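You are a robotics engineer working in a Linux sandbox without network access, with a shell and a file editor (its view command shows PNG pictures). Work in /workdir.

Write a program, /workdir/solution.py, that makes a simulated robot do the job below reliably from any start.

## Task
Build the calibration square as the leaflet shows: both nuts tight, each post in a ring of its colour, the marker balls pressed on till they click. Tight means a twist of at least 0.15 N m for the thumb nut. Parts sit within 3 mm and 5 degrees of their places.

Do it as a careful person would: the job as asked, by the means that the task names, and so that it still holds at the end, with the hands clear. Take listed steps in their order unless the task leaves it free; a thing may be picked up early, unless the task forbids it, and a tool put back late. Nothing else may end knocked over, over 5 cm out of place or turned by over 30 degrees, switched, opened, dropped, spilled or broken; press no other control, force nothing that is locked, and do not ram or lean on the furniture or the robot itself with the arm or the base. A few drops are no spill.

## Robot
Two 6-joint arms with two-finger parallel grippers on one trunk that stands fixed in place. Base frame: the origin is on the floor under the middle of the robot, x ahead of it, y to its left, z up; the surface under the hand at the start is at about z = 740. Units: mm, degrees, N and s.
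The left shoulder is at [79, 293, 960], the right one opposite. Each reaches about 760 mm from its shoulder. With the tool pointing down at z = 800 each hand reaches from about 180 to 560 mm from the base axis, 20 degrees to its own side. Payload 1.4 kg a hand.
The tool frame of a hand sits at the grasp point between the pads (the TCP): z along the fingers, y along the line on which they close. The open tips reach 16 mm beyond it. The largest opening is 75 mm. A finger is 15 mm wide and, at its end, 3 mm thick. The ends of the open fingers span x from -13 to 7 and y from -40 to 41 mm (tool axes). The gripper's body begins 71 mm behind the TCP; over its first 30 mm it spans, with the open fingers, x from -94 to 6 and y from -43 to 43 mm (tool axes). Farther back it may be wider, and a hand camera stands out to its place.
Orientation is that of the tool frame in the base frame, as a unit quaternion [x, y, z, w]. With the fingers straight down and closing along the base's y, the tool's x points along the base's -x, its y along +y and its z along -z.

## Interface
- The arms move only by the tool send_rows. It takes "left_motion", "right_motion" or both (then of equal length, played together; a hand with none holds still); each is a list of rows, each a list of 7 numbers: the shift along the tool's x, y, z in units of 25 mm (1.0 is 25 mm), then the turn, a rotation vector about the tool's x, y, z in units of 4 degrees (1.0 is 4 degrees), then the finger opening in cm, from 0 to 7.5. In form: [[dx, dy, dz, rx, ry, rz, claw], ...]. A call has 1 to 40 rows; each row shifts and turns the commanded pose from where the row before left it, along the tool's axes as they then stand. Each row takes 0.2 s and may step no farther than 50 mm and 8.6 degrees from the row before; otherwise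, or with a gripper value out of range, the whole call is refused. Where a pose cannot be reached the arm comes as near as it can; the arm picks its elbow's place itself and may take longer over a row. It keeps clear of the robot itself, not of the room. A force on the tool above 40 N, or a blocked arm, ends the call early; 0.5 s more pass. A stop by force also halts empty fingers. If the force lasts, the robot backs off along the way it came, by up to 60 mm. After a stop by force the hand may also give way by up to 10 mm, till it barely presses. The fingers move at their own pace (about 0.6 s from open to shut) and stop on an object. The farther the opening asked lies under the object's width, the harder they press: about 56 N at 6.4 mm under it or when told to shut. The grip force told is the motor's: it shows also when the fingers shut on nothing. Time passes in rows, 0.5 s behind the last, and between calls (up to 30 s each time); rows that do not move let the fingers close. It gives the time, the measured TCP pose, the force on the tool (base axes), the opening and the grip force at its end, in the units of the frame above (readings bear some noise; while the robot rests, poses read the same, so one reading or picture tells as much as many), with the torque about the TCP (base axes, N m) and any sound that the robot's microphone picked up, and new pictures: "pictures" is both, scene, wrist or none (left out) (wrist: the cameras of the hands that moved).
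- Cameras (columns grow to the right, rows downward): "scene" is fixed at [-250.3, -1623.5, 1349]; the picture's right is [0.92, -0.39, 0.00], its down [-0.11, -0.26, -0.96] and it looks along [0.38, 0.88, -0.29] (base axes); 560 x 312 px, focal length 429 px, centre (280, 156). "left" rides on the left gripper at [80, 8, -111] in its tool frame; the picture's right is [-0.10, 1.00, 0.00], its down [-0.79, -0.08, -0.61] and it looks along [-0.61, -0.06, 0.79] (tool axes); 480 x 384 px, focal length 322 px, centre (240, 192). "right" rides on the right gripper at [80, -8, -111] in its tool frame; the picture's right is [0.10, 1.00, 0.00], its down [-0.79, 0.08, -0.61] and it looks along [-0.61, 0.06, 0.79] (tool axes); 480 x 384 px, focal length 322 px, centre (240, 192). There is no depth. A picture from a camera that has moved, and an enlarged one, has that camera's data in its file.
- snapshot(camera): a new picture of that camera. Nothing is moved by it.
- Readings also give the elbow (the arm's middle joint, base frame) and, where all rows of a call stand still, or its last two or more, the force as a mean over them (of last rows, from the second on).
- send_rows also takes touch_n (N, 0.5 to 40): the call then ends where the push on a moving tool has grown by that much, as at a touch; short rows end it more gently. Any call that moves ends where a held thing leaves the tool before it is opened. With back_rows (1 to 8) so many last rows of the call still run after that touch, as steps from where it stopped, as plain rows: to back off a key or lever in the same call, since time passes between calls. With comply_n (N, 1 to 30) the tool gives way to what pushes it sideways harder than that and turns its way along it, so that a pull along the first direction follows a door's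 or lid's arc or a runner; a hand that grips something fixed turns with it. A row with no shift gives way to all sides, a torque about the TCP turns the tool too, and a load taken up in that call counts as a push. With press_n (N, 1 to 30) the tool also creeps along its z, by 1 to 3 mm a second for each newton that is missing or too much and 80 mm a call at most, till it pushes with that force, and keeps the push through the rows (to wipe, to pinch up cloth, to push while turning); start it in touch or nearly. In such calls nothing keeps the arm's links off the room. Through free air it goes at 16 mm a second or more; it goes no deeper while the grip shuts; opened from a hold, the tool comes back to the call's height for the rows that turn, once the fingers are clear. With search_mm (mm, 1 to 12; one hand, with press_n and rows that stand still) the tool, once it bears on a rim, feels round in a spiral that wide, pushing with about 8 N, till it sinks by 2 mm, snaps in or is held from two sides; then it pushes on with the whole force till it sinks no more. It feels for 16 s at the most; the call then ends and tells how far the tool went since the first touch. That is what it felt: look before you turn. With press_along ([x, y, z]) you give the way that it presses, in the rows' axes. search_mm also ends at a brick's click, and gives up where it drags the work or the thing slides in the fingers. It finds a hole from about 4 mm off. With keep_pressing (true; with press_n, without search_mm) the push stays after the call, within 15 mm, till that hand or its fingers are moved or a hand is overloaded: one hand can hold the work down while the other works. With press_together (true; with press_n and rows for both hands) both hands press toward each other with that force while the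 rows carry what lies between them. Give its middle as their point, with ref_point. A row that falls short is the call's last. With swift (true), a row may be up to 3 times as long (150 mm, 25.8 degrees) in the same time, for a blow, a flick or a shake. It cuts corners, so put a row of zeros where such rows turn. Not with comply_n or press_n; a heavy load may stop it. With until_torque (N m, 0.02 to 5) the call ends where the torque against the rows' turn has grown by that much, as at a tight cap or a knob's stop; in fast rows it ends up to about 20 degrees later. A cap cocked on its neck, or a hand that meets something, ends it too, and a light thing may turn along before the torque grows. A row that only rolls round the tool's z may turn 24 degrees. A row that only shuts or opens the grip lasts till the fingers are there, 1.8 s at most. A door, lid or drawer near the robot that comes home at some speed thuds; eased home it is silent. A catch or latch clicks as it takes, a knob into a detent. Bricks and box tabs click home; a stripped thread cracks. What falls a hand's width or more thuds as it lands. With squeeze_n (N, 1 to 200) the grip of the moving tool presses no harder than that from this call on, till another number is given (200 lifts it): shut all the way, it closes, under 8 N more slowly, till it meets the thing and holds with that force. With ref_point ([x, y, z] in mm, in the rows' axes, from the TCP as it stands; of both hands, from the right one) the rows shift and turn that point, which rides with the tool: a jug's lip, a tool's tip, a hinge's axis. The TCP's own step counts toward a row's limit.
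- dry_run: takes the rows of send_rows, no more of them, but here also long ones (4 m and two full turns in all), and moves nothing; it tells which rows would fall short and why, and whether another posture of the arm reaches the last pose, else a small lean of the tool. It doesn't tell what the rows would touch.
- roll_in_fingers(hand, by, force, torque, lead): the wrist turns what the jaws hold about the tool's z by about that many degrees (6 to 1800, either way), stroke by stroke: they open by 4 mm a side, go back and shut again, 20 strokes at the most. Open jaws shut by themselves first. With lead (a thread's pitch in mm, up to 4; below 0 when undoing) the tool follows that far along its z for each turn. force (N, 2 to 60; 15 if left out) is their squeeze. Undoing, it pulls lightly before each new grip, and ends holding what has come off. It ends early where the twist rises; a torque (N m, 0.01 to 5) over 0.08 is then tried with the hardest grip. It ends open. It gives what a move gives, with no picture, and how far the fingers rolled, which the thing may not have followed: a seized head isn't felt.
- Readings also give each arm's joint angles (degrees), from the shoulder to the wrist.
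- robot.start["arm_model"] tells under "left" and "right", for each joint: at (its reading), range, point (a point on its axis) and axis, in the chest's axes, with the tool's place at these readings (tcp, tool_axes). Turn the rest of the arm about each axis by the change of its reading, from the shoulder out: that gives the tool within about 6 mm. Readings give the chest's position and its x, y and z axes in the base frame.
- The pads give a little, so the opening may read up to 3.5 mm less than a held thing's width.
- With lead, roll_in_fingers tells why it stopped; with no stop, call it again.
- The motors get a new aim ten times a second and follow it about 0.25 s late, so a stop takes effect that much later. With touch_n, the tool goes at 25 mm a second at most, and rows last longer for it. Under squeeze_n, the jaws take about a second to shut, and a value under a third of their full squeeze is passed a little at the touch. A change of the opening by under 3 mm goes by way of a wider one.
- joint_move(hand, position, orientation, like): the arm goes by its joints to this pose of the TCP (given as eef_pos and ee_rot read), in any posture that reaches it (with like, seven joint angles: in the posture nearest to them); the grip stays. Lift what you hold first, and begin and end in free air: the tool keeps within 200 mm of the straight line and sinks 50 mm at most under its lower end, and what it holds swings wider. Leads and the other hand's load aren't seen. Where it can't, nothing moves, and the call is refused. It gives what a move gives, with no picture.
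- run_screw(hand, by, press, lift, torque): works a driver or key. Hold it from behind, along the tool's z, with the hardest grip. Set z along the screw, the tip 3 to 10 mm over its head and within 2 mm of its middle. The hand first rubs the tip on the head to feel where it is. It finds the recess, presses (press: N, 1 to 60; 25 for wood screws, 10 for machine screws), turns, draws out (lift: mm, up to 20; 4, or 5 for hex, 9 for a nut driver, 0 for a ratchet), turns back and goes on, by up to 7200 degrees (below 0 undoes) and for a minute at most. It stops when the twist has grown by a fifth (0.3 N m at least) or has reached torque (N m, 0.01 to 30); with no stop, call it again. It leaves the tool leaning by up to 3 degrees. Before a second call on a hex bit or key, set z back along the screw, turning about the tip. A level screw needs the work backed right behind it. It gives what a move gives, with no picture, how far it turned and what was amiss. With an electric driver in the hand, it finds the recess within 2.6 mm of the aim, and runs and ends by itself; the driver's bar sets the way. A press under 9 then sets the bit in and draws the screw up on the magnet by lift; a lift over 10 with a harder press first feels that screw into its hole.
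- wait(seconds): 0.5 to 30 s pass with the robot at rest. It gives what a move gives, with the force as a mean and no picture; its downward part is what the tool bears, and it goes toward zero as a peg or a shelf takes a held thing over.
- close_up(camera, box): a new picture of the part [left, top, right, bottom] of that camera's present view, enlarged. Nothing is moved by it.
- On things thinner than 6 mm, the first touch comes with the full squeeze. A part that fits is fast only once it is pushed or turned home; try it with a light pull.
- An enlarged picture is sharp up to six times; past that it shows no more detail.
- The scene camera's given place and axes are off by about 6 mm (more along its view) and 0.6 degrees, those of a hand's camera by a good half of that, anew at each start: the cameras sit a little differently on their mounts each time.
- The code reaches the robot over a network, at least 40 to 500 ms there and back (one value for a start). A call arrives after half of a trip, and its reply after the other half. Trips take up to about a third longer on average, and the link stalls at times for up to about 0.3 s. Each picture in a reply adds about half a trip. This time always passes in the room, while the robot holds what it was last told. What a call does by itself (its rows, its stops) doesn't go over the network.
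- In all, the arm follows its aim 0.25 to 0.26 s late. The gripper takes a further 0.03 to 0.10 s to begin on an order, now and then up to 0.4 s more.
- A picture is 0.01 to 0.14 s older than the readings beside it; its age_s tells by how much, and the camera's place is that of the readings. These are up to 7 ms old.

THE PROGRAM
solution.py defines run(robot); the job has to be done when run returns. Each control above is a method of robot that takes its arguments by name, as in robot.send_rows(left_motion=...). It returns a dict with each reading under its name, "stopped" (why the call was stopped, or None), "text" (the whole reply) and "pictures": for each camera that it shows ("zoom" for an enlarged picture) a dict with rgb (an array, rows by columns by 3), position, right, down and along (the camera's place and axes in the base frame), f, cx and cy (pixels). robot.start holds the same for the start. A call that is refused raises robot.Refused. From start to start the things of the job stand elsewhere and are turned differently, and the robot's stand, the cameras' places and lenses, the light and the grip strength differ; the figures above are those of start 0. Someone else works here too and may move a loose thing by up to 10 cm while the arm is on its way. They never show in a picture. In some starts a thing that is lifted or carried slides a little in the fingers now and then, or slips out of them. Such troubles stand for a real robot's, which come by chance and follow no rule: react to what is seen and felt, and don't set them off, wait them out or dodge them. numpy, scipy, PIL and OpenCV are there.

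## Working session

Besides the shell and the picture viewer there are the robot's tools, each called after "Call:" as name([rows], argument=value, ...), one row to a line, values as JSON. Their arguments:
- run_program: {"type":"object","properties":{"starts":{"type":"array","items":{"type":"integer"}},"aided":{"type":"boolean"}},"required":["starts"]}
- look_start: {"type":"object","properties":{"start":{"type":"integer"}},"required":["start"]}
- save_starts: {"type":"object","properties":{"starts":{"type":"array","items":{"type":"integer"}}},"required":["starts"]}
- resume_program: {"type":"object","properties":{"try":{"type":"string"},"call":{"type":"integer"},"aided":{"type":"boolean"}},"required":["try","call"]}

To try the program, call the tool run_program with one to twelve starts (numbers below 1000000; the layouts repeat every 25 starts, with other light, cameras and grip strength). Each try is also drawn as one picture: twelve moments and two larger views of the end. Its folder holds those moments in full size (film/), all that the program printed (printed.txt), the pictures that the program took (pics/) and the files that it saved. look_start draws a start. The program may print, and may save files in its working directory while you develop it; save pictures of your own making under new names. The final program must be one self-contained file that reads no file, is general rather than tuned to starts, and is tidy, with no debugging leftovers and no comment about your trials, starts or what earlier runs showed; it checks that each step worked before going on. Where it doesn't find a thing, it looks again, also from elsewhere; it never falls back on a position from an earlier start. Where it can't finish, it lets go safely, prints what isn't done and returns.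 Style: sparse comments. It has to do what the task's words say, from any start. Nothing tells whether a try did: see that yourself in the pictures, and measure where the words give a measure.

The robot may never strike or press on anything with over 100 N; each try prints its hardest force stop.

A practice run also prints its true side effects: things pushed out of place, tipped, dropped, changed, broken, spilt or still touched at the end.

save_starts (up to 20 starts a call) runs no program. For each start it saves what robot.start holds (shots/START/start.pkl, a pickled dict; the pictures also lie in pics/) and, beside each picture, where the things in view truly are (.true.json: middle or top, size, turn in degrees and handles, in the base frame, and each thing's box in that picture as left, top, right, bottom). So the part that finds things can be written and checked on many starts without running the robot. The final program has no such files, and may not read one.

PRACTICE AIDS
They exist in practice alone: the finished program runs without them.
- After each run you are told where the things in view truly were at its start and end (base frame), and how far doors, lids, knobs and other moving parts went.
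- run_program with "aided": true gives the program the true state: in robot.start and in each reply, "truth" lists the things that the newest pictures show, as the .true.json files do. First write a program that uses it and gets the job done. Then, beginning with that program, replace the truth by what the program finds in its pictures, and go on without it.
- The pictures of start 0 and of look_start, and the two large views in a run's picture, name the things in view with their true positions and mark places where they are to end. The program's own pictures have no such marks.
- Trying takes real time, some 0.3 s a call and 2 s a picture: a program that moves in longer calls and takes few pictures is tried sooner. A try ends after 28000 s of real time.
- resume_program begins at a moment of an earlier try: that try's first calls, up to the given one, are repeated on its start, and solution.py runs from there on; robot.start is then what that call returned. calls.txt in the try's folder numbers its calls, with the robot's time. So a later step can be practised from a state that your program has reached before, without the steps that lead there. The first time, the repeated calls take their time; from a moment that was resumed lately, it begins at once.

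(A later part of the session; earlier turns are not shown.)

Call:
run_program(starts=[0,2,3,4])

```text
start 0: the program ran to its end; ended at 1591 s after 693 calls; force stops 0; side effects: none; picture: runs/035_start0/film.png
truly, at the start (base frame, mm): corner piece middle [492.0, 277.0, 756.0], turned 17.0 degrees; long arm middle [500.0, 22.0, 750.0], turned -102.0 degrees; short arm middle [341.0, -32.0, 750.0], turned 16.0 degrees; spirit level middle [265.0, 81.0, 749.0], turned 169.0 degrees; spirit level middle [393.0, 75.0, 749.0], turned 126.0 degrees; tall gold post middle [517.0, -332.0, 786.0], turned -92.0 degrees; short red post middle [277.0, -243.0, 759.0], turned -102.0 degrees; medium blue post middle [471.0, -376.0, 775.0], turned -92.0 degrees; short red post middle [462.0, -218.0, 759.0], turned 11.0 degrees; tall gold post middle [516.0, -377.0, 786.0], turned -92.0 degrees; thumb nut middle [356.0, 304.0, 747.0], turned -133.0 degrees; thumb nut middle [337.0, 100.0, 747.0], turned -24.0 degrees; marker ball middle [342.0, -501.0, 754.0], turned 94.0 degrees; marker ball middle [531.0, -142.0, 754.0], turned 34.0 degrees; marker ball middle [304.0, -189.0, 754.0], turned -112.0 degrees; marker ball middle [493.0, -454.0, 754.0], turned 28.0 degrees
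truly, at the end (base frame, mm): corner piece middle [304.0, 109.0, 756.0], turned -64.0 degrees; long arm middle [331.0, -7.0, 750.0], turned -63.0 degrees; short arm middle [372.0, 172.0, 750.0], turned 26.0 degrees; spirit level middle [398.0, 185.0, 762.0], turned -154.0 degrees; spirit level middle [333.0, -10.0, 762.0], turned 116.0 degrees; tall gold post middle [443.0, 207.0, 788.0], turned -30.0 degrees; short red post middle [309.0, 37.0, 768.0], turned -65.0 degrees; medium blue post middle [353.0, 163.0, 777.0], turned -22.0 degrees; medium blue post middle [357.0, -58.0, 777.0], turned -97.0 degrees; tall gold post middle [267.0, 122.0, 789.0], turned -14.0 degrees; thumb nut middle [290.0, 75.0, 767.0], turned 134.0 degrees; thumb nut middle [314.0, 144.0, 767.0], turned -58.0 degrees; marker ball middle [267.0, 122.0, 836.0], turned -63.0 degrees; marker ball middle [357.0, -58.0, 814.0], turned -179.0 degrees; marker ball middle [443.0, 207.0, 836.0], turned -152.0 degrees; marker ball middle [353.0, 163.0, 814.0], turned 33.0 degrees
moves 20 aside 1 descents 22 | RESULT True []

start 2: the program ran to its end; ended at 1852 s after 802 calls; force stops 0; side effects: none; picture: runs/035_start2/film.png
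truly, at the start (base frame, mm): corner piece middle [384.0, -66.0, 756.0], turned -171.0 degrees; long arm middle [565.0, -157.0, 750.0], turned -77.0 degrees; short arm middle [420.0, 51.0, 750.0], turned -160.0 degrees; spirit level middle [556.0, 84.0, 749.0], turned -72.0 degrees; spirit level middle [457.0, 276.0, 749.0], turned 94.0 degrees; tall gold post middle [612.0, -400.0, 786.0], turned -88.0 degrees; short red post middle [609.0, -534.0, 759.0], turned 78.0 degrees; medium blue post middle [569.0, -446.0, 775.0], turned -88.0 degrees; short red post middle [473.0, -166.0, 759.0], turned -55.0 degrees; medium blue post middle [611.0, -355.0, 775.0], turned -88.0 degrees; tall gold post middle [614.0, -445.0, 786.0], turned -88.0 degrees; thumb nut middle [647.0, 228.0, 747.0], turned -35.0 degrees; thumb nut middle [645.0, 132.0, 747.0], turned -46.0 degrees; marker ball middle [359.0, -208.0, 754.0], turned 52.0 degrees; marker ball middle [542.0, -509.0, 754.0], turned -160.0 degrees; marker ball middle [482.0, -296.0, 754.0], turned 106.0 degrees
truly, at the end (base frame, mm): corner piece middle [349.0, -71.0, 756.0], turned -1.0 degrees; long arm middle [464.0, -99.0, 750.0], turned 0.0 degrees; short arm middle [321.0, 18.0, 750.0], turned 90.0 degrees; spirit level middle [468.0, -99.0, 762.0], turned 180.0 degrees; tall gold post middle [320.0, -98.0, 789.0], turned -42.0 degrees; short red post middle [415.0, -99.0, 768.0], turned 125.0 degrees; medium blue post middle [321.0, -3.0, 777.0], turned -111.0 degrees; short red post middle [571.0, -100.0, 768.0], turned -49.0 degrees; medium blue post middle [521.0, -99.0, 777.0], turned -52.0 degrees; tall gold post middle [321.0, 97.0, 788.0], turned -34.0 degrees; thumb nut middle [322.0, -46.0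, 767.0], turned -134.0 degrees; thumb nut middle [372.0, -99.0, 767.0], turned -177.0 degrees; marker ball middle [571.0, -100.0, 796.0], turned 64.0 degrees; marker ball middle [320.0, -98.0, 836.0], turned 165.0 degrees; marker ball middle [321.0, 97.0, 836.0], turned -89.0 degrees; marker ball middle [521.0, -99.0, 814.0], turned -100.0 degrees
moves 24 aside 2 descents 34 | TROUBLE: the short arm does not go in | TROUBLE: the nut is not where it should be | TROUBLE: the blue post is not where it should be | RESULT True []

start 3: the program ran to its end; ended at 1683 s after 721 calls; force stops 0; side effects: none; picture: runs/035_start3/film.png
truly, at the start (base frame, mm): corner piece middle [308.0, 61.0, 756.0], turned -170.0 degrees; long arm middle [436.0, 38.0, 750.0], turned -108.0 degrees; short arm middle [339.0, 224.0, 750.0], turned 4.0 degrees; spirit level middle [329.0, 278.0, 749.0], turned -14.0 degrees; spirit level middle [356.0, 363.0, 749.0], turned -163.0 degrees; tall gold post middle [526.0, -263.0, 786.0], turned -89.0 degrees; short red post middle [222.0, -136.0, 759.0], turned -112.0 degrees; medium blue post middle [482.0, -309.0, 775.0], turned -89.0 degrees; short red post middle [635.0, -344.0, 759.0], turned 61.0 degrees; medium blue post middle [525.0, -218.0, 775.0], turned -89.0 degrees; tall gold post middle [527.0, -308.0, 786.0], turned -89.0 degrees; thumb nut middle [220.0, 346.0, 747.0], turned -167.0 degrees; thumb nut middle [533.0, 159.0, 747.0], turned 14.0 degrees; marker ball middle [545.0, -104.0, 754.0], turned -56.0 degrees; marker ball middle [600.0, -253.0, 754.0], turned 138.0 degrees; marker ball middle [496.0, -143.0, 754.0], turned 41.0 degrees
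truly, at the end (base frame, mm): corner piece middle [303.0, -24.0, 756.0], turned -91.0 degrees; long arm middle [276.0, -140.0, 750.0], turned -90.0 degrees; short arm middle [392.0, 3.0, 750.0], turned 0.0 degrees; spirit level middle [276.0, -144.0, 762.0], turned -91.0 degrees; spirit level middle [421.0, 3.0, 762.0], turned -179.0 degrees; tall gold post middle [526.0, -263.0, 786.0], turned -89.0 degrees; short red post middle [222.0, -136.0, 759.0], turned -112.0 degrees; medium blue post middle [482.0, -309.0, 775.0], turned -89.0 degrees; short red post middle [276.0, -91.0, 768.0], turned 104.0 degrees; medium blue post middle [525.0, -218.0, 775.0], turned -89.0 degrees; tall gold post middle [527.0, -308.0, 786.0], turned -89.0 degrees; thumb nut middle [328.0, 3.0, 767.0], turned -149.0 degrees; thumb nut middle [275.0, -48.0, 767.0], turned -10.0 degrees; marker ball middle [545.0, -104.0, 754.0], turned -56.0 degrees; marker ball middle [600.0, -253.0, 754.0], turned 138.0 degrees; marker ball middle [496.0, -143.0, 754.0], turned 41.0 degrees
moves 16 aside 0 descents 20 | TROUBLE: the long arm does not go in | TROUBLE: the blue post is not where it should be | TROUBLE: the blue post is not where it should be | TROUBLE: the blue post is not where it should be | TROUBLE: the blue post is not where it should be | TROUBLE: the blue post is not where it should be | TROUBLE: the blue post is not where it should be | TROUBLE: the blue post is not where it should be | RESULT False ['blue post not in place', 'red post not in place', 'blue post not in place', 'gold post not in p

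start 4: the program ran to its end; ended at 1667 s after 706 calls; force stops 0; side effects: none; picture: runs/035_start4/film.png
truly, at the start (base frame, mm): corner piece middle [377.0, 9.0, 756.0], turned 109.0 degrees; long arm middle [560.0, -12.0, 750.0], turned -109.0 degrees; short arm middle [364.0, 200.0, 750.0], turned -172.0 degrees; spirit level middle [309.0, 116.0, 749.0], turned -121.0 degrees; spirit level middle [532.0, 162.0, 749.0], turned -111.0 degrees; tall gold post middle [592.0, -288.0, 786.0], turned -88.0 degrees; medium blue post middle [549.0, -335.0, 775.0], turned -88.0 degrees; short red post middle [454.0, -350.0, 767.0], turned -144.0 degrees; medium blue post middle [590.0, -243.0, 775.0], turned -88.0 degrees; tall gold post middle [594.0, -333.0, 786.0], turned -88.0 degrees; thumb nut middle [607.0, 295.0, 747.0], turned 137.0 degrees; thumb nut middle [297.0, 310.0, 747.0], turned -82.0 degrees; marker ball middle [523.0, -403.0, 754.0], turned 61.0 degrees; marker ball middle [349.0, -189.0, 754.0], turned 20.0 degrees; marker ball middle [431.0, -215.0, 751.0], turned 166.0 degrees; marker ball middle [415.0, -91.0, 754.0], turned -81.0 degrees
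truly, at the end (base frame, mm): corner piece middle [308.0, -94.0, 756.0], turned -62.0 degrees; long arm middle [339.0, -209.0, 750.0], turned -62.0 degrees; short arm middle [373.0, -28.0, 750.0], turned 28.0 degrees; spirit level middle [341.0, -211.0, 762.0], turned 119.0 degrees; spirit level middle [398.0, -15.0, 762.0], turned -152.0 degrees; tall gold post middle [271.0, -83.0, 789.0], turned -28.0 degrees; short red post middle [390.0, -303.0, 768.0], turned 64.0 degrees; medium blue post middle [366.0, -259.0, 777.0], turned 7.0 degrees; short red post middle [316.0, -166.0, 768.0], turned -113.0 degrees; medium blue post middle [354.0, -38.0, 777.0], turned -46.0 degrees; tall gold post middle [443.0, 9.0, 788.0], turned -41.0 degrees; thumb nut middle [295.0, -128.0, 767.0], turned 35.0 degrees; thumb nut middle [317.0, -58.0, 767.0], turned -180.0 degrees; marker ball middle [390.0, -303.0, 796.0], turned 90.0 degrees; marker ball middle [366.0, -259.0, 814.0], turned 10.0 degrees; marker ball middle [329.0, 50.0, 749.0], turned 102.0 degrees
moves 22 aside 1 descents 24 | TROUBLE: cannot see the long arm in the fingers | TROUBLE: the blue post is not where it should be | TROUBLE: the short arm is not where it should be | TROUBLE: cannot get hold of the ball | TROUBLE: cannot get hold of the ball | TROUBLE: cannot get hold of the ball | TROUBLE: cannot get hold of the ball | TROUBLE: cannot get hold of the ball | TROUBLE: cannot get hold of the ball | TROUBLE: cannot get hold of the ball | TROUBLE: cannot get hold of the ball | TROUBLE: cannot get hold of the ball | RESULT False ['ball not in place']
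```

```bash
cd /workdir && cat src/j_job.py && grep -n "" runs/035_start3/log.txt | tail -120 | cut -c1-220
```

```text
# ---------------------------------------------------------------- the job

SURVEY = {
    "left": [(0, 2, 118, 66, -10, 40), (14, 28, 86, 60, 24, 68), (-4, 26, 88, 50, -32, 86),
             (-40, 40, 64, 60, -2, 60), (-40, 50, 52, 80, -18, 14), (-6, 18, 102, 38, 8, -24),
             (-28, 48, 68, 78, 38, -32), (-52, 38, 68, 78, -4, -94), (-20, 30, 88, 42, 20, -94),
             (6, 12, 122, 32, 38, -82), (10, 22, 88, 60, 24, -94), (30, 40, 78, 80, 24, -58)],
    "right": [(-22, 40, 64, 82, -16, 66), (-14, 16, 118, 42, -40, 70), (-4, 16, 102, 38, -8, 78),
              (40, 46, 56, 72, 12, 92), (16, 36, 86, 74, -28, 36), (34, 40, 64, 58, 10, -6),
              (36, -2, 112, 54, 10, -26), (16, 26, 92, 44, -4, -74), (-8, 26, 90, 44, 28, -98),
              (-18, 0, 132, 22, 30, -106), (-24, 10, 106, 54, 14, -92), (-26, 26, 88, 72, -16, -100)]}
FLAT = ("corner piece", *RINGS)

# How deep a part goes in after its first touch, the point of it that goes in first, and how high that may stay.
SEATS = {"corner piece": (0, ORIGIN, 8), **{kind: (STUD_TOP - 10, (STUD, 0, 10), 3) for kind in RINGS},
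         "nut": (STUD_TOP - THREAD, ORIGIN, 2.5), "level": (POCKET_DEPTH, ORIGIN, 3), "ball": (PIN, ORIGIN, 4.5),
         **{colour + " post": (SOCKET, ORIGIN, 3) for colour in POST_TOP}}


class Place:
    """Where a part belongs, on the place of the part that carries it."""

    def __init__(self, kind, carrier, at=(0, 0, 0), yaw=0):
        self.kind, self.carrier, self.offset = kind, carrier, Pose(at, rz(yaw))
        self.thing, self.tight = None, False

    @property
    def target(self):
        return self.carrier.pose * self.offset if self.carrier else self.offset

    @property
    def pose(self):
        return self.thing.pose if self.thing else self.target

    @property
    def base(self):
        """The flat part that this one is on."""
        return self.carrier if self.carrier.kind in FLAT else self.carrier.base

    def carries(self, other):
        return other is self or other.carrier is not None and self.carries(other.carrier)


def leaflet():
    corner = Place("corner piece", None)
    arms = [Place("long arm", corner), Place("short arm", corner, yaw=90)]
    posts = [Place(colour + " post", arm, (x, 0, DECK - SOCKET)) for arm in arms for x, colour in RINGS[arm.kind]]
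    posts.append(Place("gold post", corner, (0, 0, DECK - SOCKET)))
    return [[corner], arms, [Place("nut", arm, (STUD, 0, THREAD)) for arm in arms],
            [Place("level", arm, (POCKET[arm.kind], 0, DECK - POCKET_DEPTH)) for arm in arms], posts,
            [Place("ball", post, (0, 0, POST_TOP[post.kind.split()[0]])) for post in posts]]


def settle(thing):
    """Sets a resting thing's pose flat on what it rests on."""
    if thing.perched:
        return
    floor = min((TABLE, TABLE + HOLDER, thing.floor + 3), key=lambda z: abs(z - thing.floor))
    floor = thing.floor if floor == thing.floor + 3 else floor
    thing.pose = thing.pose.turned(swing(thing.pose.R @ thing.rest.R[2], UP), thing.middle).raised(floor - thing.floor)


class Workplace:
    """What is known of the bench and the parts, and the choice of the next move."""

    def __init__(self, robot):
        self.robot, self.arms = robot, [Arm(robot, "left"), Arm(robot, "right")]
        self.steps = leaflet()
        self.places = [place for step in self.steps for place in step]
        self.things, self.bench, self.site = [], None, None

    @property
    def loose(self):
        return [thing for thing in self.things if all(place.thing is not thing for place in self.places)]

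    def besides(self, *things):
        return [thing for thing in self.things if thing not in things]

    def screens(self, thing, *ignored):
        return [(other.shape, other.pose) for other in self.besides(thing, *ignored)
                if norm(other.middle - thing.middle) < 200]

    # ------------------------------------------------------------ looking about

    def parking(self, arm):
        return np.array([35.0 * arm.sign, 2, 95, 80, 0, 0])

    def park(self, arm):
        if np.abs(arm.aim - self.parking(arm)).max() > 3:
            self.go(arm, self.parking(arm))

    def travel(self, arm, q, opening=None, picture=False):
        self.park(self.arms[arm is self.arms[0]])
        return self.go(arm, q, opening, picture)

    def go(self, arm, q, opening=None, picture=False):
        widest = max(arm.opening, opening or 0) if not arm.held else arm.width
        stops = route(arm, q, self.bench.cloud(self.besides(arm.held)), widest) if self.bench else [q]
        return arm.glide(stops, opening, picture=picture)

    def survey(self):
        looks = []
        for arm in self.arms:
            arm.glide([self.parking(arm)], 0, 170)
        for arm in self.arms:
            for q in SURVEY[arm.side]:
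                looks.append(Look(arm, arm.glide([np.array(q, float)], 0, 170, True)))
            arm.glide([self.parking(arm)], 0, 170)
        balance(looks)
        self.things = find_things(self.arms, looks)
        for thing in self.things:
            thing.sightings = []
            settle(thing)
        self.bench = Bench(looks, self.things)
        note("found", len(self.things))

    def views_of(self, point, count, distance=270.0):
        """Pictures of a point from different sides."""
        cloud, options, taken = self.bench.cloud(self.things), [], []
        for arm, yaw, tilt in itertools.product(self.arms * (count > 0), range(0, 360, 20), (-15, 0, 15, 30)):
            eye = Pose(R=rz(yaw) @ DOWN @ ry(tilt)) * arm.eye()
            ray = eye.R @ unit([0, -0.2, 1])
            tool = Pose(point - distance * ray, eye.R) * arm.eye().inverse
            q = arm.joints_for(tool, margin=3)
            if q is not None and not arm.held and ray[2] < -0.6 and clearance(cloud, tool, 0) > 18:
                options.append((strain(q) + ray[2], arm, q, ray))
        for _ in range(count if options else 0):
            _, arm, q, ray = min(options, key=lambda o: o[0] + norm(o[2] - o[1].aim) / 300 + sum(
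                2 * ramp(-angle_between(o[3], other), -50, 0) for other in taken))
            taken.append(ray)
            yield Look(arm, self.travel(arm, q, 0, picture=True))

    def seek(self, kind, near=None, ignored=()):
        """Finds a loose thing that is not on the list: around a point first, then all over the bench."""
        spots = [np.array([x, y, TABLE]) for y in range(-520, 500, 165) for x in (290, 520)]
        if near is not None:
            spots.sort(key=lambda spot: norm(spot - near))
        looks = []
        for point, count in [(near, 4)] * (near is not None) + [(spot, 2) for spot in spots]:
            for look in self.views_of(np.r_[point[:2], TABLE + 10], count):
                look.decks = [thing for thing in self.besides(*ignored) if thing.kind in FLAT and kind not in FLAT]
                looks.append(look)
                found = [new for new in recount(looks[-4:], [], kinds=[kind]) if len(new.sightings) > 1
                         and not any(overlap(known, new) for known in self.besides(*ignored))]
                if found:
                    thing = min(found, key=lambda new: norm(new.middle - point))
                    thing.sightings = []
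                    settle(thing)
                    note("found", kind, thing.pose.p, thing.pose.yaw, thing.pose.lean, len(looks))
                    return thing
        raise Trouble(f"cannot find a {kind}")

    def find_again(self, thing):
        try:
            self.things.append(self.seek(thing.kind, thing.middle, [thing]))
        finally:
            self.things.remove(thing)

    def notice(self, look, *ignored):
        """Doubts the loose things that should show in a picture and do not."""
        for thing in self.loose:
            ray = look.camera.p - thing.middle
            if thing not in ignored and norm(ray) < 380 and ray[2] > 0.5 * norm(ray):
                points, screens = thing.pose(surface(thing.kind)[::3]), self.screens(thing, look.arm.held)
                if look.sees(points, screens, 3).mean() > (0.6 if thing.kind in RINGS else 0.95):
                    fit = Fit([look], thing.shape, thing.pose, [4, 4, 1, 0.3, 0.3, 3], 5, screens)
                    thing.doubtful = fit.support < 0.35
                    if thing.doubtful: note("doubt", thing.kind, thing.pose.p); show(look, [(thing.shape, thing.pose)])

    # ------------------------------------------------------------ planning

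    def direct(self, thing, start, goal, floor=TABLE, allowed=lambda hold: True):
        """The best single grasp that takes a thing from start to goal, or None."""
        others, best = self.besides(thing), None
        here = self.bench.cloud(others + [Thing(thing.kind, start)])
        if Thing(thing.kind, start).floor > TABLE + 4:
            here = here[(here[:, 2] != TABLE + 18) | (norm(here[:, :2] - start.p[:2]) > 35)]
        there = self.bench.cloud(others + [Thing(thing.kind, goal)])
        there = there[there[:, 2] > floor + 1]
        ends = [(pose, cloud[norm(cloud - pose(thing.shape.middle)) < 320], z) for pose, cloud, z in
                ((goal, there, floor), (start, here, Thing(thing.kind, start).floor))]
        options = sorted(holds(thing.kind, start, goal, (ends[1][2], floor)), key=lambda option: option[2])
        for (hold, width, cost), arm in itertools.product(options, self.arms):
            if not allowed(hold) or reach_cost(arm, np.array([(start * hold).p, (goal * hold).p])).max() > 5:
                continue
            poses = []
            rise = max(SEATS[thing.kind][0] + 28, 36, *[
                pose(thing.shape.corners)[:, 2].max() - (pose * hold)(TIP_ENDS)[:, 2].min() + 20 for pose in (start, goal)])
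            for pose, cloud, z in ends:
                if cost < (best.cost if best else np.inf):
                    more, pose = stance(arm, variants(thing.kind, pose), hold, width + LEEWAY, rise, cloud, z)
                    cost += more
                    poses.append(pose)
            if cost < (best.cost if best else np.inf):
                best = Move(cost, arm, thing, poses[1], poses[0], hold, width, rise)
        return best

    def into(self, thing, start, place):
        def allowed(hold):
            if place.kind in RINGS:
                return 85 < hold.p[0] < 190 and hold.lean > 143
            return hold.lean > (150 if place.kind == "nut" else 0)
        return self.direct(thing, start, place.target, TABLE if place.kind in FLAT else TABLE + DECK, allowed)

    def free_spots(self, thing, turns):
        """For each turn of the thing, its pose about the origin, the spots where it fits and their costs."""
        ghosts = [Thing(place.kind, place.pose) for place in self.places if place.kind in FLAT]
        room = self.bench.room_among(self.besides(thing) + ghosts)
        spots = GROUND[::4, ::4].reshape(-1, 3)[room[::4, ::4].ravel() > 22]
        for R in turns:
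            pose = Pose(-(R @ thing.shape.middle) * [1, 1, 0] - (thing.shape.corners @ R[2]).min() * UP, R)
            free = room[self.bench.cells(spots[:, None] + pose(surface(thing.kind)[::5]))].min(1)
            cost = ramp(-free, -50, -15) + ramp(-spots[:, 0], -290, -200) + norm(spots - thing.middle) / 2000
            yield pose, spots[free > 14], cost[free > 14]

    def aside(self, thing, places):
        """A move to a free spot from which the thing can go on to one of the places."""
        kind, shape, options = thing.kind, thing.shape, []
        turns = [rz(yaw) @ rest.R for rest in RESTS[kind] if rest.lean < 10 or thing.pose.lean > 10
                 for yaw in (range(0, 360, 30) if shape.spin > 30 or rest.lean > 10 else [0])]
        for pose, spots, cost in self.free_spots(thing, turns):
            cost += carry_cost(self.arms, thing.middle, spots) + np.min(
                [carry_cost(self.arms, spots, place.target(shape.middle)) for place in places], 0)
            cost += 3 * ((pose.lean > 10) != (kind in ("blue post", "gold post")))
            options += [(c, pose.shifted(p)) for c, p in zip(cost, spots)]
        tried, fallback = [], None
        for _, pose in sorted(options, key=lambda option: option[0]):
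            if any(norm(pose(shape.middle) - p(shape.middle)) < 50 and norm(pose.minus(p)[3:]) < 20 for p in tried):
                continue
            tried.append(pose)
            move = self.direct(thing, thing.pose, pose)
            if move and any(self.into(thing, pose, place) for place in places):
                return move
            fallback = fallback or move
            if len(tried) > 60:
                break
        if fallback is None:
            raise Trouble(f"cannot get hold of the {kind}")
        return fallback

    def blockers(self, place, thing):
        def gap(other):
            points = place.target.local(other.pose(surface(other.kind)))
            return min(solid.distance(points).min() for solid in SHAPES[place.kind].solids)
        return [other for other in self.loose if other is not thing and gap(other) < 14]

    def choose_site(self):
        """Where on the bench to build: within reach, with little to clear away."""
        corner = next(thing for thing in self.things if thing.kind == "corner piece")
        root = self.places[0]
        root.offset = Pose()
        outline = np.vstack([place.pose(surface(place.kind)[::9]) for place in self.places[:3]])
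        owners = np.array([place.kind for place in self.places[:3] for _ in surface(place.kind)[::9]])
        features = {place: place.pose(SHAPES[place.kind].middle) for place in self.places}
        sites = [corner.pose] + [Pose.flat(x, y, yaw) for x in range(230, 560, 20) for y in range(-300, 301, 20)
                                 for yaw in range(0, 360, 15)]
        R, p = np.array([site.R for site in sites]), np.array([site.p for site in sites])

        def spread(points):
            return np.einsum("sij,nj->sni", R, np.atleast_2d(points)) + p[:, None]
        cells = self.bench.cells(spread(outline))
        room, crossed = self.bench.room[cells].min(1), []
        cost = 1.5 * (np.arange(len(sites)) > 0) + 50 * (room < 8) + ramp(-room, -40, -10)
        for thing in self.things:
            if thing is not corner:
                gap = (ndimage.distance_transform_edt(~self.bench.covered([thing], 0)) * CELL)[cells]
                if thing.kind in RINGS:
                    cost += 1.5 * (gap[:, owners == "corner piece"].min(1) < 22)
                    crossed.append(gap[:, owners != thing.kind].min(1) < 22)
                else:
                    cost += 1.3 * (gap.min(1) < 22) + 0.2 * (gap.min(1) < 40)
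        cost += 1.5 * np.all(crossed, 0)
        for place, point in features.items():
            points = spread(point)[:, 0]
            sources = [thing.middle for thing in self.things if thing.kind == place.kind]
            if sources:
                cost += np.mean([carry_cost(self.arms, source, points) for source in sources], 0)
            if place.kind == "nut":
                cost += 9 * ramp(np.min([norm(points[:, :2] - arm.base[:2]) for arm in self.arms], 0), 440, 500)
            cost += (2.5 if place.kind == "nut" else 0.4) * ramp(-points[:, 0], -305, -225)
        best, tried = (np.inf, None), []
        for i in np.argsort(cost):
            if cost[i] > best[0] or len(tried) > 14:
                break
            if any(norm(sites[i].p - site.p) < 45 and abs(wrap(sites[i].yaw - site.yaw)) < 20 for site in tried):
                continue
            tried.append(sites[i])
            root.offset, total, kept = sites[i], cost[i], self.things
            for place in self.places[0 if i else 1:3]:
                for thing in [thing for thing in kept if thing.kind == place.kind]:
                    self.things = [thing]
                    move = self.into(thing, thing.pose, place)
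                    total += min(move.cost, 2.5) if move else 2.5
            self.things = kept
            best = min(best, (total, i))
        root.offset = self.site = sites[best[1]]
        note("site", root.offset.p, root.offset.yaw, best)
        if best[1] == 0:
            root.thing = corner

    def next_move(self, step):
        """The next move toward a step, and the place it fills (None if it only puts a thing aside)."""
        places = [place for place in step if not place.thing]
        things = [thing for thing in self.loose if any(place.kind == thing.kind for place in places)]
        things.sort(key=lambda thing: min(norm(thing.middle - arm.base) for arm in self.arms), reverse=True)
        for thing in things:
            moves = [(self.into(thing, thing.pose, place), place) for place in places
                     if place.kind == thing.kind and not self.blockers(place, thing)]
            moves = [(move, place) for move, place in moves if move]
            if moves:
                return min(moves, key=lambda option: option[0].cost)
        blocking = [other for thing in things for place in places if place.kind == thing.kind
                    for other in self.blockers(place, thing)]
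        thing = min(blocking, key=lambda other: other.kind in FLAT) if blocking else things[-1]
        return self.aside(thing, [p for p in self.places if p.kind == thing.kind and not p.thing]), None
70:[v14][ck167 388s] MOVE long arm left place [219.4 100.3 740.0] [271.6 1.2 740.0] 0.06 0.0
71:[v15] seen [-0.2 -0.0 -0.0 0.0 0.0 0.0] 0.88 404
72: closed 31.9 [0.3 -0.3 -0.9] lifted [-0.6 0.4 -2.0]
73:[ck172 399s] grip [0.1 0.2 0.2 -0.0 0.4 -0.1] 0.84 272
74: flat corner piece [-0.4 -0.0 -0.4 0.0 0.0 0.0] 0.96 252
75:[v16]   hover 4 [0.3 0.2 2.0]
76: 0.4,-0.4,21.2 0.5,-0.1,15.0 0.5,0.2,8.7 0.4,-0.1,2.9 0.3,0.1,1.0   sunk [0.1 0.1 0.2] [-1.3 2.7 0.7]
77: left at [0.6 0.8 1.7 0.2 -0.2 0.1] 0.81 360
78:[v17][ck188 431s] MOVE short arm left place [218.4 214.3 740.0] [271.2 1.2 740.0] 0.06 0.0
79:[v18] seen [0.7 -0.1 0.0 0.0 0.0 0.1] 0.94 486
80: closed 32.2 [0.1 -0.1 0.8] lifted [-1.0 -0.2 -1.4]
81:[ck193 445s] grip [-0.2 0.2 -0.1 -0.0 0.2 0.3] 0.84 306
82: flat corner piece [-0.3 0.1 -0.2 -0.0 0.0 0.0] 0.92 188
83:[v19]   hover 1 [-0.0 -0.1 -0.5]
84: -0.1,-0.2,17.8 0.3,0.6,11.2 1.1,0.3,10.4  pushed 5 [1.6 0.8 10.0] [0.7 -1.7 2.6]
85:  pushed 5 [1.4 0.8 9.7] [-3.7 2.4 1.3]
86:   sunk [0.2 0.2 0.1] [-3.7 2.4 1.3]
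87: grip [0.0 0.0 0.0 -0.0 0.2 -0.0] 0.86 313
88: flat corner piece [-0.3 0.2 -0.2 -0.0 0.0 -0.0] 0.93 189
89:[v20]   hover 6 [-1.8 1.0 -2.2]
90: -1.7,0.9,22.3  pushed 5 [-1.6 1.0 21.9] [1.3 -2.2 2.9]
91:  pushed 5 [-2.1 0.7 21.8] [0.1 0.6 2.5]
92:   sunk [0.2 0.0 -0.2] [0.1 0.6 2.5]
93: grip [-0.0 0.0 0.0 -0.0 0.1 -0.0] 0.84 307
94: flat corner piece [0.3 -0.0 -0.2 -0.0 0.0 -0.0] 0.95 191
95:[v21]   hover 4 [-0.7 -0.1 0.5]
96: -0.2,0.3,17.6 0.5,0.3,9.8 0.7,0.8,1.6 0.7,0.7,0.4   sunk [-0.0 -0.0 0.1] [0.2 0.7 1.8]
97: left at [0.0 0.4 1.0 0.1 0.0 0.2] 0.92 460
98:[v22][ck233 525s] MOVE nut left place [527.8 157.5 740.0] [271.2 -50.0 765.5] 0.06 0.0
99:[v23] seen [2.0 -0.7 -0.0 0.0 -0.0 0.0] 0.97 56
100: closed 24.9 [1.5 -1.8 1.2] lifted [-2.8 0.6 -4.6]
101:[ck238 537s] grip [0.2 0.2 0.3 0.0 0.0 0.0] 1.0 26
102: flat long arm [0.5 -0.5 0.1 -0.0 -0.0 0.1] 0.79 329
103:[v24]   hover 3 [-0.0 0.0 0.0]
104: -0.4,0.3,4.3 -0.3,-0.1,0.1 -0.3,-0.2,-0.0   sunk [-0.0 0.6 0.1] [0.8 -0.7 4.7]
105: flat long arm [-1.0 -0.9 0.3 0.0 -0.0 -0.2] 0.82 105
106: sits nut [-0.3 0.0 0.0 0.4 -0.3 0.0] 0.97 56
107:[v25][ck251 562s] MOVE nut left place [214.4 344.8 740.0] [323.2 0.6 765.5] 0.37 12.0
108:[v26] seen [1.3 0.1 0.0 -0.0 0.0 0.0] 0.91 53
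109: closed 24.5 [0.7 -1.5 -0.3] lifted [0.2 -0.5 0.6]
110:[ck256 574s] grip [0.0 0.2 0.1 0.0 -0.0 0.0] 1.0 27
111: flat short arm [0.0 1.1 -0.0 -0.0 0.0 0.0] 0.92 480
112:[v27]   hover 3 [0.4 -0.4 0.8]
113: 0.5,-0.3,5.6 -0.2,0.3,0.2 -0.0,0.1,-0.3   sunk [-0.3 0.2 0.1] [1.7 -2.5 3.4]
114: flat short arm [-0.1 -0.7 0.1 -0.0 0.0 -0.1] 0.78 84
115: sits nut [-0.3 0.3 0.1 0.4 -0.4 0.0] 0.88 51
116:[v28][ck269 600s] nut [-0.3 1.6 0.0] 0.95
117:-0.2,0.4,5.1(0.90) -0.4,0.5,4.7(0.90) -0.7,0.1,4.1(0.93) -1.0,-0.1,3.6(0.86) -1.1,0.1,3.2(0.88) -0.8,-0.1,2.7(0.90) -0.9,-0.2,2.2(0.93) -1.1,-0.5,1.7(0.84) -1.1,-0.7,1.1(0.91) [ck346 775s] nut [-0.3 -0.3 0.0] 0.93
118:-0.6,-0.3,5.0(0.90) -0.5,-0.2,4.4(0.93) -0.5,-0.3,3.8(1.00) -0.6,0.0,3.2(0.84) -1.0,-0.2,2.6(0.95) -0.8,-0.1,2.0(0.86) -0.7,-0.0,1.4(0.98) [ck407 929s] flat corner piece [-0.1 0.7 -0.0 -0.0 -0.0 -0.0] 0.94 131
119: flat corner piece [-0.3 -0.2 -0.1 -0.0 -0.0 -0.3] 0.99 119
120: flat short arm [-0.2 -0.3 0.1 -0.0 0.0 0.3] 0.92 480
121: flat short arm [-0.0 0.2 0.3 -0.0 0.0 0.6] 0.83 347
122: skew [0.4 -0.2 0.2] [0.4 0.7]
123: nut [0.1 0.1 -0.0] 0.97
124:-0.0,-0.3,0.8(0.93) -0.0,-0.2,0.2(0.97)  twists [0.0 0.1 0.0 0.0 0.0 0.0 0.1 0.1 0.1 0.3]
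125:1.0,0.8,-0.3(0.95) [ck465 1026s] flat corner piece [0.6 0.5 0.1 -0.0 0.0 0.1] 0.88 105
126: flat corner piece [-1.3 0.7 -0.0 -0.0 0.0 -0.3] 0.78 88
127: flat long arm [0.6 -0.9 0.0 0.0 -0.0 0.5] 0.83 64
128: flat long arm [1.6 -0.6 0.0 -0.0 -0.0 0.8] 0.81 121
129: skew [0.3 0.3 0.0] [0.5 0.7]
130:   again [1.1 2.0 1.6]
131: pinched [0.4 0.0 -0.0] 32.1
132: no flat corner piece 1.0 11
133: flat corner piece [-0.5 -0.2 0.1 0.0 -0.0 -0.1] 0.87 113
134: flat long arm [-0.6 -0.3 0.2 -0.0 -0.0 -0.3] 0.9 206
135: skew [0.3 -0.0 0.2] [0.3]
136: nut [0.5 -1.7 0.0] 0.95
137:0.7,0.0,1.0(0.86) 0.6,-0.2,0.9(0.91) 0.5,0.0,0.8(0.93) 0.1,0.2,0.6(0.88) 0.3,0.2,0.4(0.93)  twists [0.0 0.1 0.1 0.3 0.3 0.4]
138:-0.2,1.0,0.2(0.90) [ck547 1167s] MOVE level left place [351.9 361.0 740.0] [415.6 2.4 753.0] 0.04 0.0
139:[v29] seen [0.7 0.5 -0.0 -0.0 -0.0 -0.1] 0.98 98
140:   again [2.2 0.2 -0.1]
141: closed 15.0 [1.7 0.9 1.0] lifted [-1.9 -0.6 -1.6]
142:[ck554 1184s] grip [0.5 0.2 0.2 -0.1 0.5 0.1] 1.0 66
143: flat short arm [0.8 -1.5 -0.3 0.0 0.0 -0.8] 0.95 203
144:[v30]   hover 0 [-0.3 0.3 0.0]
145: -0.1,0.2,5.4 -0.3,-0.0,-0.2 -0.1,-0.2,-0.7   sunk [-0.3 -0.0 -0.2] [3.2 -2.2 3.6]
146: flat short arm [-0.3 -0.8 0.8 0.0 -0.1 -0.2] 0.95 322
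147: sits level [-0.3 0.2 0.1 -0.1 0.1 0.9] 1.0 69
148:[v31][ck563 1201s] MOVE level left place [324.6 276.6 740.0] [269.0 -146.3 753.0] 0.26 12.0
149:[v32] seen [0.3 0.0 -0.0 -0.0 0.0 0.5] 1.0 100
150: closed 15.1 [1.0 0.0 0.5] lifted [-1.8 0.5 -0.1]
151:[ck568 1214s] grip [-0.1 0.2 -0.2 -0.1 0.2 0.3] 0.98 59
152: flat long arm [1.1 0.6 0.1 -0.0 -0.0 0.8] 0.86 209
153:[v33]   hover 2 [0.6 -0.2 0.9]
154: 0.1,0.1,5.8 0.3,0.5,-0.1 0.0,0.3,-0.5   sunk [0.0 -0.0 -0.3] [-0.6 -1.3 5.1]
155: flat long arm [-0.3 -0.7 0.9 -0.1 0.0 -0.1] 0.89 310
156: sits level [0.2 -0.1 -0.3 -0.2 -0.4 -1.1] 1.0 68
157:[v34][ck579 1236s] MOVE red post right place [628.8 -346.3 740.0] [269.9 -93.9 749.0] 1.37 24.0
158:[v35] seen [1.3 0.8 0.1 -0.0 0.0 0.0] 0.97 69
159:   again [5.2 2.0 5.8]
160:   again [2.4 0.6 4.0]
161:   again [1.6 -0.3 2.0]
162: closed 11.4 [-0.5 0.8 -0.0] lifted [-0.4 -0.3 -6.7]
163:[ck591 1269s] grip [-0.1 0.2 -0.0 -0.0 0.0 0.0] 0.93 26
164: flat long arm [-0.2 0.8 -0.1 -0.0 0.0 0.1] 0.89 102
165:[v36]   hover 3 [0.4 0.4 -0.5]
166: 0.6,0.2,10.3 0.7,1.3,4.9 1.0,0.9,-0.1 1.2,1.8,-0.9   sunk [0.4 -0.3 -0.1] [-1.9 -2.7 9.1]
167: flat long arm [0.8 -0.1 -0.0 0.0 0.0 -0.2] 0.84 87
168: sits red post [0.1 0.1 1.3 -0.1 -0.0 0.0] 0.92 33
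169:[v37][ck604 1296s] MOVE blue post right place [519.1 -220.1 747.5] [366.0 1.7 749.0] 0.34 0.0
170:[v38] TROUBLE: the blue post is not where it should be
171: found blue post [519.4 -219.8 747.5] 11.67 0.0 12
172:[ck622 1351s] MOVE blue post right place [519.4 -219.8 747.5] [366.0 1.7 749.0] 0.35 0.0
173:[v39] TROUBLE: the blue post is not where it should be
174: found blue post [518.5 -218.8 747.5] -7.62 0.0 12
175:[ck641 1414s] MOVE blue post right place [518.5 -218.8 747.5] [366.0 1.7 749.0] 0.34 0.0
176:[v40] TROUBLE: the blue post is not where it should be
177: found blue post [519.2 -219.8 747.5] -8.13 0.0 12
178:[ck660 1476s] MOVE blue post right place [519.2 -219.8 747.5] [366.0 1.7 749.0] 0.34 0.0
179:[v41] TROUBLE: the blue post is not where it should be
180: found blue post [519.7 -219.6 747.5] -5.88 0.0 12
181:[ck679 1539s] MOVE blue post right place [519.7 -219.6 747.5] [366.0 1.7 749.0] 0.34 0.0
182:[v42] TROUBLE: the blue post is not where it should be
183: found blue post [518.9 -219.2 747.5] 5.87 0.0 12
184:[ck698 1601s] MOVE blue post right place [518.9 -219.2 747.5] [366.0 1.7 749.0] 0.34 0.0
185:[v43] TROUBLE: the blue post is not where it should be
186: found blue post [519.3 -219.6 747.5] -6.87 0.0 12
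187:[ck717 1664s] MOVE blue post right place [519.3 -219.6 747.5] [366.0 1.7 749.0] 0.34 0.0
188:[v44] TROUBLE: the blue post is not where it should be
189:[ck720 1677s] RESULT False ['blue post not in place', 'red post not in place', 'blue post not in place', 'gold post not in place', 'gold post not in place', 'ball not in place', 'ball not in place', 'ball not in plac
```

```bash
cd /workdir && cat src/l_handling.py
```

```text
# ---------------------------------------------------------------- handling the parts

class Descent:
    """Lowers the held thing to its goal, watching one point of it."""

    STEP = 6.5

    def __init__(self, arm, goal, point):
        self.arm, self.goal, self.point, self.tool = arm, goal, point, goal * arm.grip.inverse

    @property
    def miss(self):
        return (self.arm.tool * self.arm.grip)(self.point) - self.goal(self.point)

    def joints(self, miss):
        return self.arm.must_reach(self.tool.shifted(miss), 1)

    def line_up(self, height, allowed):
        for trial in range(7):
            self.arm.approach(self.tool.raised(height), 12)
            if norm(self.miss[:2]) < allowed + 0.08 * trial and self.miss[2] > height - 2.5:
                break
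        note("  hover", trial, self.miss - height * UP)
        self.lead = self.arm.aim - self.joints(self.miss * [0.5, 0.5, 1])

    def sink(self):
        """Goes down in short steps, so that the push stays light. Ends where the thing stops."""
        while True:
            height = self.miss[2]
            outward = self.goal.R[:, 0] * (self.arm.held.kind in RINGS and height < 20)
            aims = eased(self.arm.aim, self.joints((height - self.STEP) * UP + 0.8 * outward) + self.lead, 3)
            self.arm.follow(aims + aims[-1:])
            print(" %.1f,%.1f,%.1f" % tuple(self.miss), end="")
            if not -4 < self.miss[2] < height - 3:
                return

    def push(self, force):
        arm = self.arm
        aim = arm.q + arm.yielding(arm.q, force, arm.grip(self.point)) - arm.sag(arm.q)
        reply = arm.follow(eased(arm.aim, aim, 3) + [aim])
        note(" pushed", force, self.miss, arm.force, extras(reply))
        return reply

    def feel_in(self, slack):
        self.sink()
        for _ in range(2):
            height = self.miss[2]
            if height > slack:
                self.push(5 if self.arm.held.kind in RINGS else 8)
                if self.miss[2] < height - 1.5:
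                    self.sink()
        note("  sunk", turn_of(self.arm.tool.R @ self.tool.R.T), self.arm.force)
        return self.miss[2] <= slack and (slack > 7 or norm(self.miss[:2]) < 4 and self.miss[2] > -3.8)

    def click_on(self, slack):
        """A ball that has clicked holds on to its post, and must not be lifted again."""
        arm = self.arm
        arm.clicked = False
        with contextlib.suppress(Stopped):
            self.sink()
            for force in (8, 12, 16):
                if not arm.clicked and -2.5 < self.miss[2] < (PIN + 2 if force < 10 else slack):
                    self.push(force)
        return arm.clicked


class Job(Inspection):
    def come_down(self, arm, tool, rise, allowed):
        for _ in range(4):
            arm.approach(tool, rise)
            miss = tool.inverse * arm.tool
            if np.all(np.abs(miss.p) < allowed):
                break
            note("  again", miss.p)
            arm.lift(rise)

    def pick(self, move):
        arm, thing, hold = move.arm, move.thing, move.hold
        thing.pose = move.start
        tool = thing.pose * hold
        self.travel(arm, arm.must_reach(tool.raised(move.rise)), move.width + LEEWAY)
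        look = Look(arm, arm.approach(tool.raised(move.rise - 10), 10, picture=True))
        fit = measure([look], thing.kind, thing.pose, 5, self.screens(thing), 2 if thing.perched else 0.15)
        show(look, [(thing.shape, fit.pose if fit else thing.pose)])
        if not fit:
            raise Lost(thing)
        self.notice(look, thing)
        note("seen", offset(thing, fit.pose, thing.pose), fit.support, fit.count)
        thing.pose = without_spin(thing, fit.pose, thing.pose)
        settle(thing)
        tool = thing.pose * hold
        self.come_down(arm, tool, move.rise - 10, [2.0, 3.0, 2.0])
        arm.set_opening(0)
        miss = tool.inverse * arm.tool
        if not move.width - 4.5 < arm.width < move.width + 2:
            raise Lost(thing)
        arm.grip = (hold * Pose(miss.p * [1, 0, 1], ry(turn_of(miss.R)[1]))).inverse
        arm.held = thing
        want = arm.tool.raised(move.rise)
        arm.lift(move.rise)
        note("closed", arm.width, miss.p, "lifted", arm.tool.minus(want)[:3])

    def see_grip(self, look):
        """Measures how the held thing sits in the fingers."""
        arm, thing = look.arm, look.arm.held
        pose = look.tool * arm.grip
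        fit = Fit([look], SHADED[thing.kind], pose, [0.7, 0.7, 0.7, 0.3, 1.0, 0.7], 2.5, frame=look.tool.R)
        for reach, turn in itertools.product((5, 9, 14), (0, 7, -7, 15, -15, 25, -25)):
            if fit.support < 0.7:
                slid = Fit([look], SHADED[thing.kind], look.tool * Pose(10 * UP, ry(turn)) * Pose(-10 * UP) * arm.grip,
                           [reach / 2, 0.7, reach / 2, 0.3, 10, 0.7], reach, frame=look.tool.R)
                fit = slid if slid.support > fit.support + 0.15 else fit
        note("grip", np.kron(np.eye(2), look.tool.R.T) @ offset(thing, fit.pose, pose), fit.support, fit.count)
        if fit.support < 0.5:
            show(look, [(thing.shape, pose)])
            raise Trouble(f"cannot see the {thing.kind} in the fingers")
        arm.grip = look.tool.inverse * without_spin(thing, fit.pose, pose)
        look.screens.append((thing.shape, fit.pose))

    def vantage(self, arm, tool, thing):
        """The pose next to tool from which the camera sees a thing past the hand's load."""
        cloud, options = self.bench.cloud(self.besides(arm.held)), []
        toward = (thing.middle - tool.p) * [1, 1, 0]
        for part, side, rise in itertools.product((0, 0.3, 0.6, 0.9), (0, -45, 45, -80, 80), (0, 30, 60)):
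            pose = tool.shifted(part * toward + side * tool.R[:, 1] + rise * UP)
            if all(arm.joints_for(p, margin=2) is not None for p in (pose, pose.raised(10))):
                options.append((norm(pose.p - tool.p) / 400 - min(arm.share_seen(pose, thing), 0.75), pose))
        for _, pose in sorted(options, key=lambda option: option[0]):
            if min(clearance(cloud, pose, arm.width), load_clearance(cloud, arm.held.shape, pose * arm.grip)) > 10:
                return pose
        return tool

    def sight(self, arm, goal, place):
        """Carries the thing to its goal and looks at both. Gives the goal as it is seen."""
        depth = SEATS[place.kind][0] if place else 0
        lookout = (goal * arm.grip.inverse).raised(depth + 16)
        base = place and place.carrier and place.base
        aside = base and arm.share_seen(lookout, base.thing) < 0.3
        if aside:
            lookout = self.vantage(arm, lookout.raised(8), base.thing)
        self.travel(arm, arm.must_reach(lookout.raised(10)))
        look = Look(arm, arm.approach(lookout, 10, picture=True))
        self.see_grip(look)
        if base:
            goal = self.see_target(look, place) * Pose(R=rz(round((place.target.inverse * goal).yaw)))
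        self.notice(look, arm.held)
        del look.screens[-1]
        show(look, [(arm.held.shape, look.tool * arm.grip)] + ([(SEATED[place.carrier.kind], place.carrier.pose)] if base else []))
        if aside:
            self.travel(arm, arm.must_reach((goal * arm.grip.inverse).raised(depth + 20)))
        return goal

    def put(self, arm, goal, place):
        """Brings the held thing down on its goal, trying a little beside it if it does not go in."""
        depth, key, slack = SEATS[place.kind] if place else (0, ORIGIN, 8)
        for trial in range(9):
            goal = self.sight(arm, goal, place)
            beside = rz(137 * trial)[:, 0] * np.clip(0.3 * (trial - 1), 0, 1.2)
            descent = Descent(arm, goal.shifted(beside), key if depth else arm.grip.inverse.p)
            descent.line_up(depth + 3.5, 0.5 if depth else 2.5)
            if descent.click_on(slack) if place and place.kind == "ball" else descent.feel_in(slack):
                return descent
            arm.lift(depth + 20 - descent.miss[2])
        raise Trouble(f"the {arm.held.kind} does not go in")

    def let_go(self, descent, place, rise):
        arm, thing = descent.arm, descent.arm.held
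        arm.relax()
        pose = descent.goal.shifted(descent.miss * [1, 1, 0])
        arm.set_opening(arm.width + LEEWAY - 2)
        thing.pose, arm.held = pose, None
        if place:
            place.thing = thing
        look = Look(arm, arm.lift(rise - 5, picture=True))
        if place and place.kind not in FLAT:
            thing.doubtful = not self.sits([look], place)
        else:
            fit = Fit([look], thing.shape, pose, [3, 3, 2, 1, 1, 3], 4, self.screens(thing))
            note("left at", offset(thing, fit.pose, pose), fit.support, fit.count, extras(arm.reply))
            thing.pose = without_spin(thing, fit.pose, pose)
            thing.doubtful = fit.support < 0.5 or place and norm(offset(thing, fit.pose, pose)) > 4.5
            settle(thing)
        show(look, [(SEATED[thing.kind], thing.pose)])
        self.notice(look, thing)

    def transfer(self, move, place):
        arm = move.arm
        note('MOVE', move.thing.kind, arm.side, 'place' if place else 'aside', move.start.p, move.goal.p, move.cost, 180 - (move.start * move.hold).lean)
        self.pick(move)
        checkpoint(self, move, place)
        self.deliver(move, place)

    def deliver(self, move, place):
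        self.let_go(self.put(move.arm, move.goal, place), place, move.rise)

    # ------------------------------------------------------------ squaring and tightening

    def screwing(self, place, push, arms):
        cloud = self.bench.cloud(self.besides(place.thing))
        best = max((Screwing(arm, place, cloud, push) for arm in arms), key=lambda option: len(option.yaws))
        if len(best.yaws) < 12:
            raise Trouble("no room to turn the nut")
        return best

    def square_up(self, place):
        """Takes the play out of an arm by pinching it where it should lie."""
        for _ in range(4):
            if not self.sits(list(self.views_of(place.pose((45, 0, DECK)), 2, 190)), place):
                raise Lost(place.thing)
            if abs(wrap(place.pose.yaw - place.target.yaw)) < 0.6:
                return
            cloud, options = self.bench.cloud(self.things), []
            for arm, x, flip, tilt in itertools.product(self.arms, range(110, int(LENGTH[place.kind]) - 10, 20),
                                                        (0, 180), (-30, -15, 0, 15, 30)):
                hold = Pose((x, 0, 13), rz(flip) @ ry(tilt) @ DOWN) * Pose((0, 0, -9))
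                cost, _ = stance(arm, [place.target], hold, 32 + LEEWAY, 30, cloud, TABLE)
                options.append((cost + abs(tilt) / 100 - x / 150, arm, place.target * hold))
            cost, arm, tool = min(options, key=lambda option: option[0])
            if cost == np.inf:
                return
            self.travel(arm, arm.must_reach(tool.raised(30)), 32 + LEEWAY)
            self.come_down(arm, tool, 14, [3, 0.6, 3])
            arm.set_opening(0)
            note("pinched", (tool.inverse * arm.tool).p, arm.width)
            arm.set_opening(32 + LEEWAY)
            arm.lift(30)

    def turn_nut(self, place):
        high = nut_height(place) > NEARLY_DOWN + 0.5
        if not high:
            self.square_up(place.carrier)
        screwing = self.screwing(place, 10 if high else 22, self.arms)
        arm, yaw = screwing.arm, screwing.yaws[-1]
        self.travel(arm, arm.must_reach(screwing.tool(yaw).raised(35)), 40)
        look = Look(arm, arm.approach(screwing.tool(yaw).raised(22), 10, picture=True))
        fit = Fit([look], place.thing.shape, place.pose, [3, 3, 0.5, 0.2, 0.2, 1], 4)
        note("nut", fit.pose.p - place.pose.p, fit.support)
        if fit.support < 0.5:
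            raise Lost(place.thing)
        place.thing.pose = Pose(fit.pose.p)
        self.come_down(arm, screwing.tool(yaw), 20, [1.5, 1.0, 1.5])
        screwing.run_down() if high else screwing.tighten()
        place.tight = not high
        arm.lift(35)

    # ------------------------------------------------------------ setting things right

    def set_down(self, arm):
        """Puts the held thing on a free spot, as it sits in the fingers."""
        thing, cloud = arm.held, self.bench.cloud(self.besides(arm.held))
        thing.pose = arm.tool * arm.grip
        level = swing(thing.pose.R @ thing.rest.R[2], UP) @ thing.pose.R
        options = [(c + 2 * reach_cost(arm, p), pose.shifted(p)) for pose, spots, cost in self.free_spots(
            thing, [rz(yaw) @ level for yaw in range(0, 360, 30)]) for c, p in zip(cost, spots)]
        for _, pose in sorted(options, key=lambda option: option[0]):
            tool = pose * arm.grip.inverse
            if stance(arm, [pose], arm.grip.inverse, arm.width + LEEWAY, 40, cloud, TABLE - 20)[0] < 1:
                pose = pose.raised(max(0, TABLE + 1 - tool(hand_shape(round(arm.width)).corners)[:, 2].min()))
                self.travel(arm, arm.must_reach((pose * arm.grip.inverse).raised(25)))
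                descent = Descent(arm, pose, arm.grip.inverse.p)
                descent.line_up(12, 3)
                descent.sink()
                return self.let_go(descent, None, 40)
        raise Trouble(f"no room to put the {thing.kind} down")

    def withdraw(self, arm):
        """Frees the hand after a step that went wrong."""
        arm.resume()
        if arm.held:
            arm.held.pose = arm.tool * arm.grip
            if arm.width < 6:
                arm.held.doubtful, arm.held = True, None
        if arm.tool.p[2] < TABLE + 130:
            if not arm.held and arm.opening == 0 and arm.width > 3:
                arm.set_opening(arm.width + LEEWAY)
            if arm.joints_for(arm.tool.raised(30)) is not None:
                arm.lift(30)
        if arm.held:
            self.set_down(arm)

    def advance(self):
        """Does the next thing. False once nothing is left to do."""
        for thing in self.things:
            if thing.doubtful:
                places = [place for place in self.places if place.thing is thing]
                self.inspect(places) if places else self.find_again(thing)
                return True
        for kind, count in KIT.items():
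            if sum(thing.kind == kind for thing in self.things) < count:
                self.things.append(self.seek(kind))
                return True
        if self.site is None:
            self.choose_site()
        checkpoint(self)
        for step in self.steps:
            loose_nuts = [place for place in step if place.kind == "nut" and not place.tight]
            if not all(place.thing for place in step):
                self.transfer(*self.next_move(step))
            elif loose_nuts:
                self.turn_nut(max(loose_nuts, key=nut_height))
            else:
                continue
            return True
        self.inspect(self.places)
        return not all(place.thing for place in self.places)

    def undone(self):
        return [f"{place.kind} {'not tight' if place.thing else 'not in place'}" for place in self.places
                if not place.thing or place.kind == "nut" and not place.tight]

    def build(self, first=None):
        """Works until the square is built, or until nothing has come of many steps. True if it is built."""
        fewest, idle, troubled = np.inf, 0, False
        while idle < 24:
            left = len(self.undone()) + sum(not place.thing for place in self.places)
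            fewest, idle = min(fewest, left), 0 if left < fewest else idle + 1
            try:
                for arm in self.arms * troubled:
                    self.withdraw(arm)
                troubled = False
                if first:
                    args, first = first, None
                    self.deliver(*args)
                if not self.advance():
                    return True
            except (Trouble, self.robot.Refused) as trouble:
                note("TROUBLE:", trouble)
                idle, troubled = idle + 2, True
                if isinstance(trouble, Lost):
                    trouble.thing.doubtful = True
        return False
```

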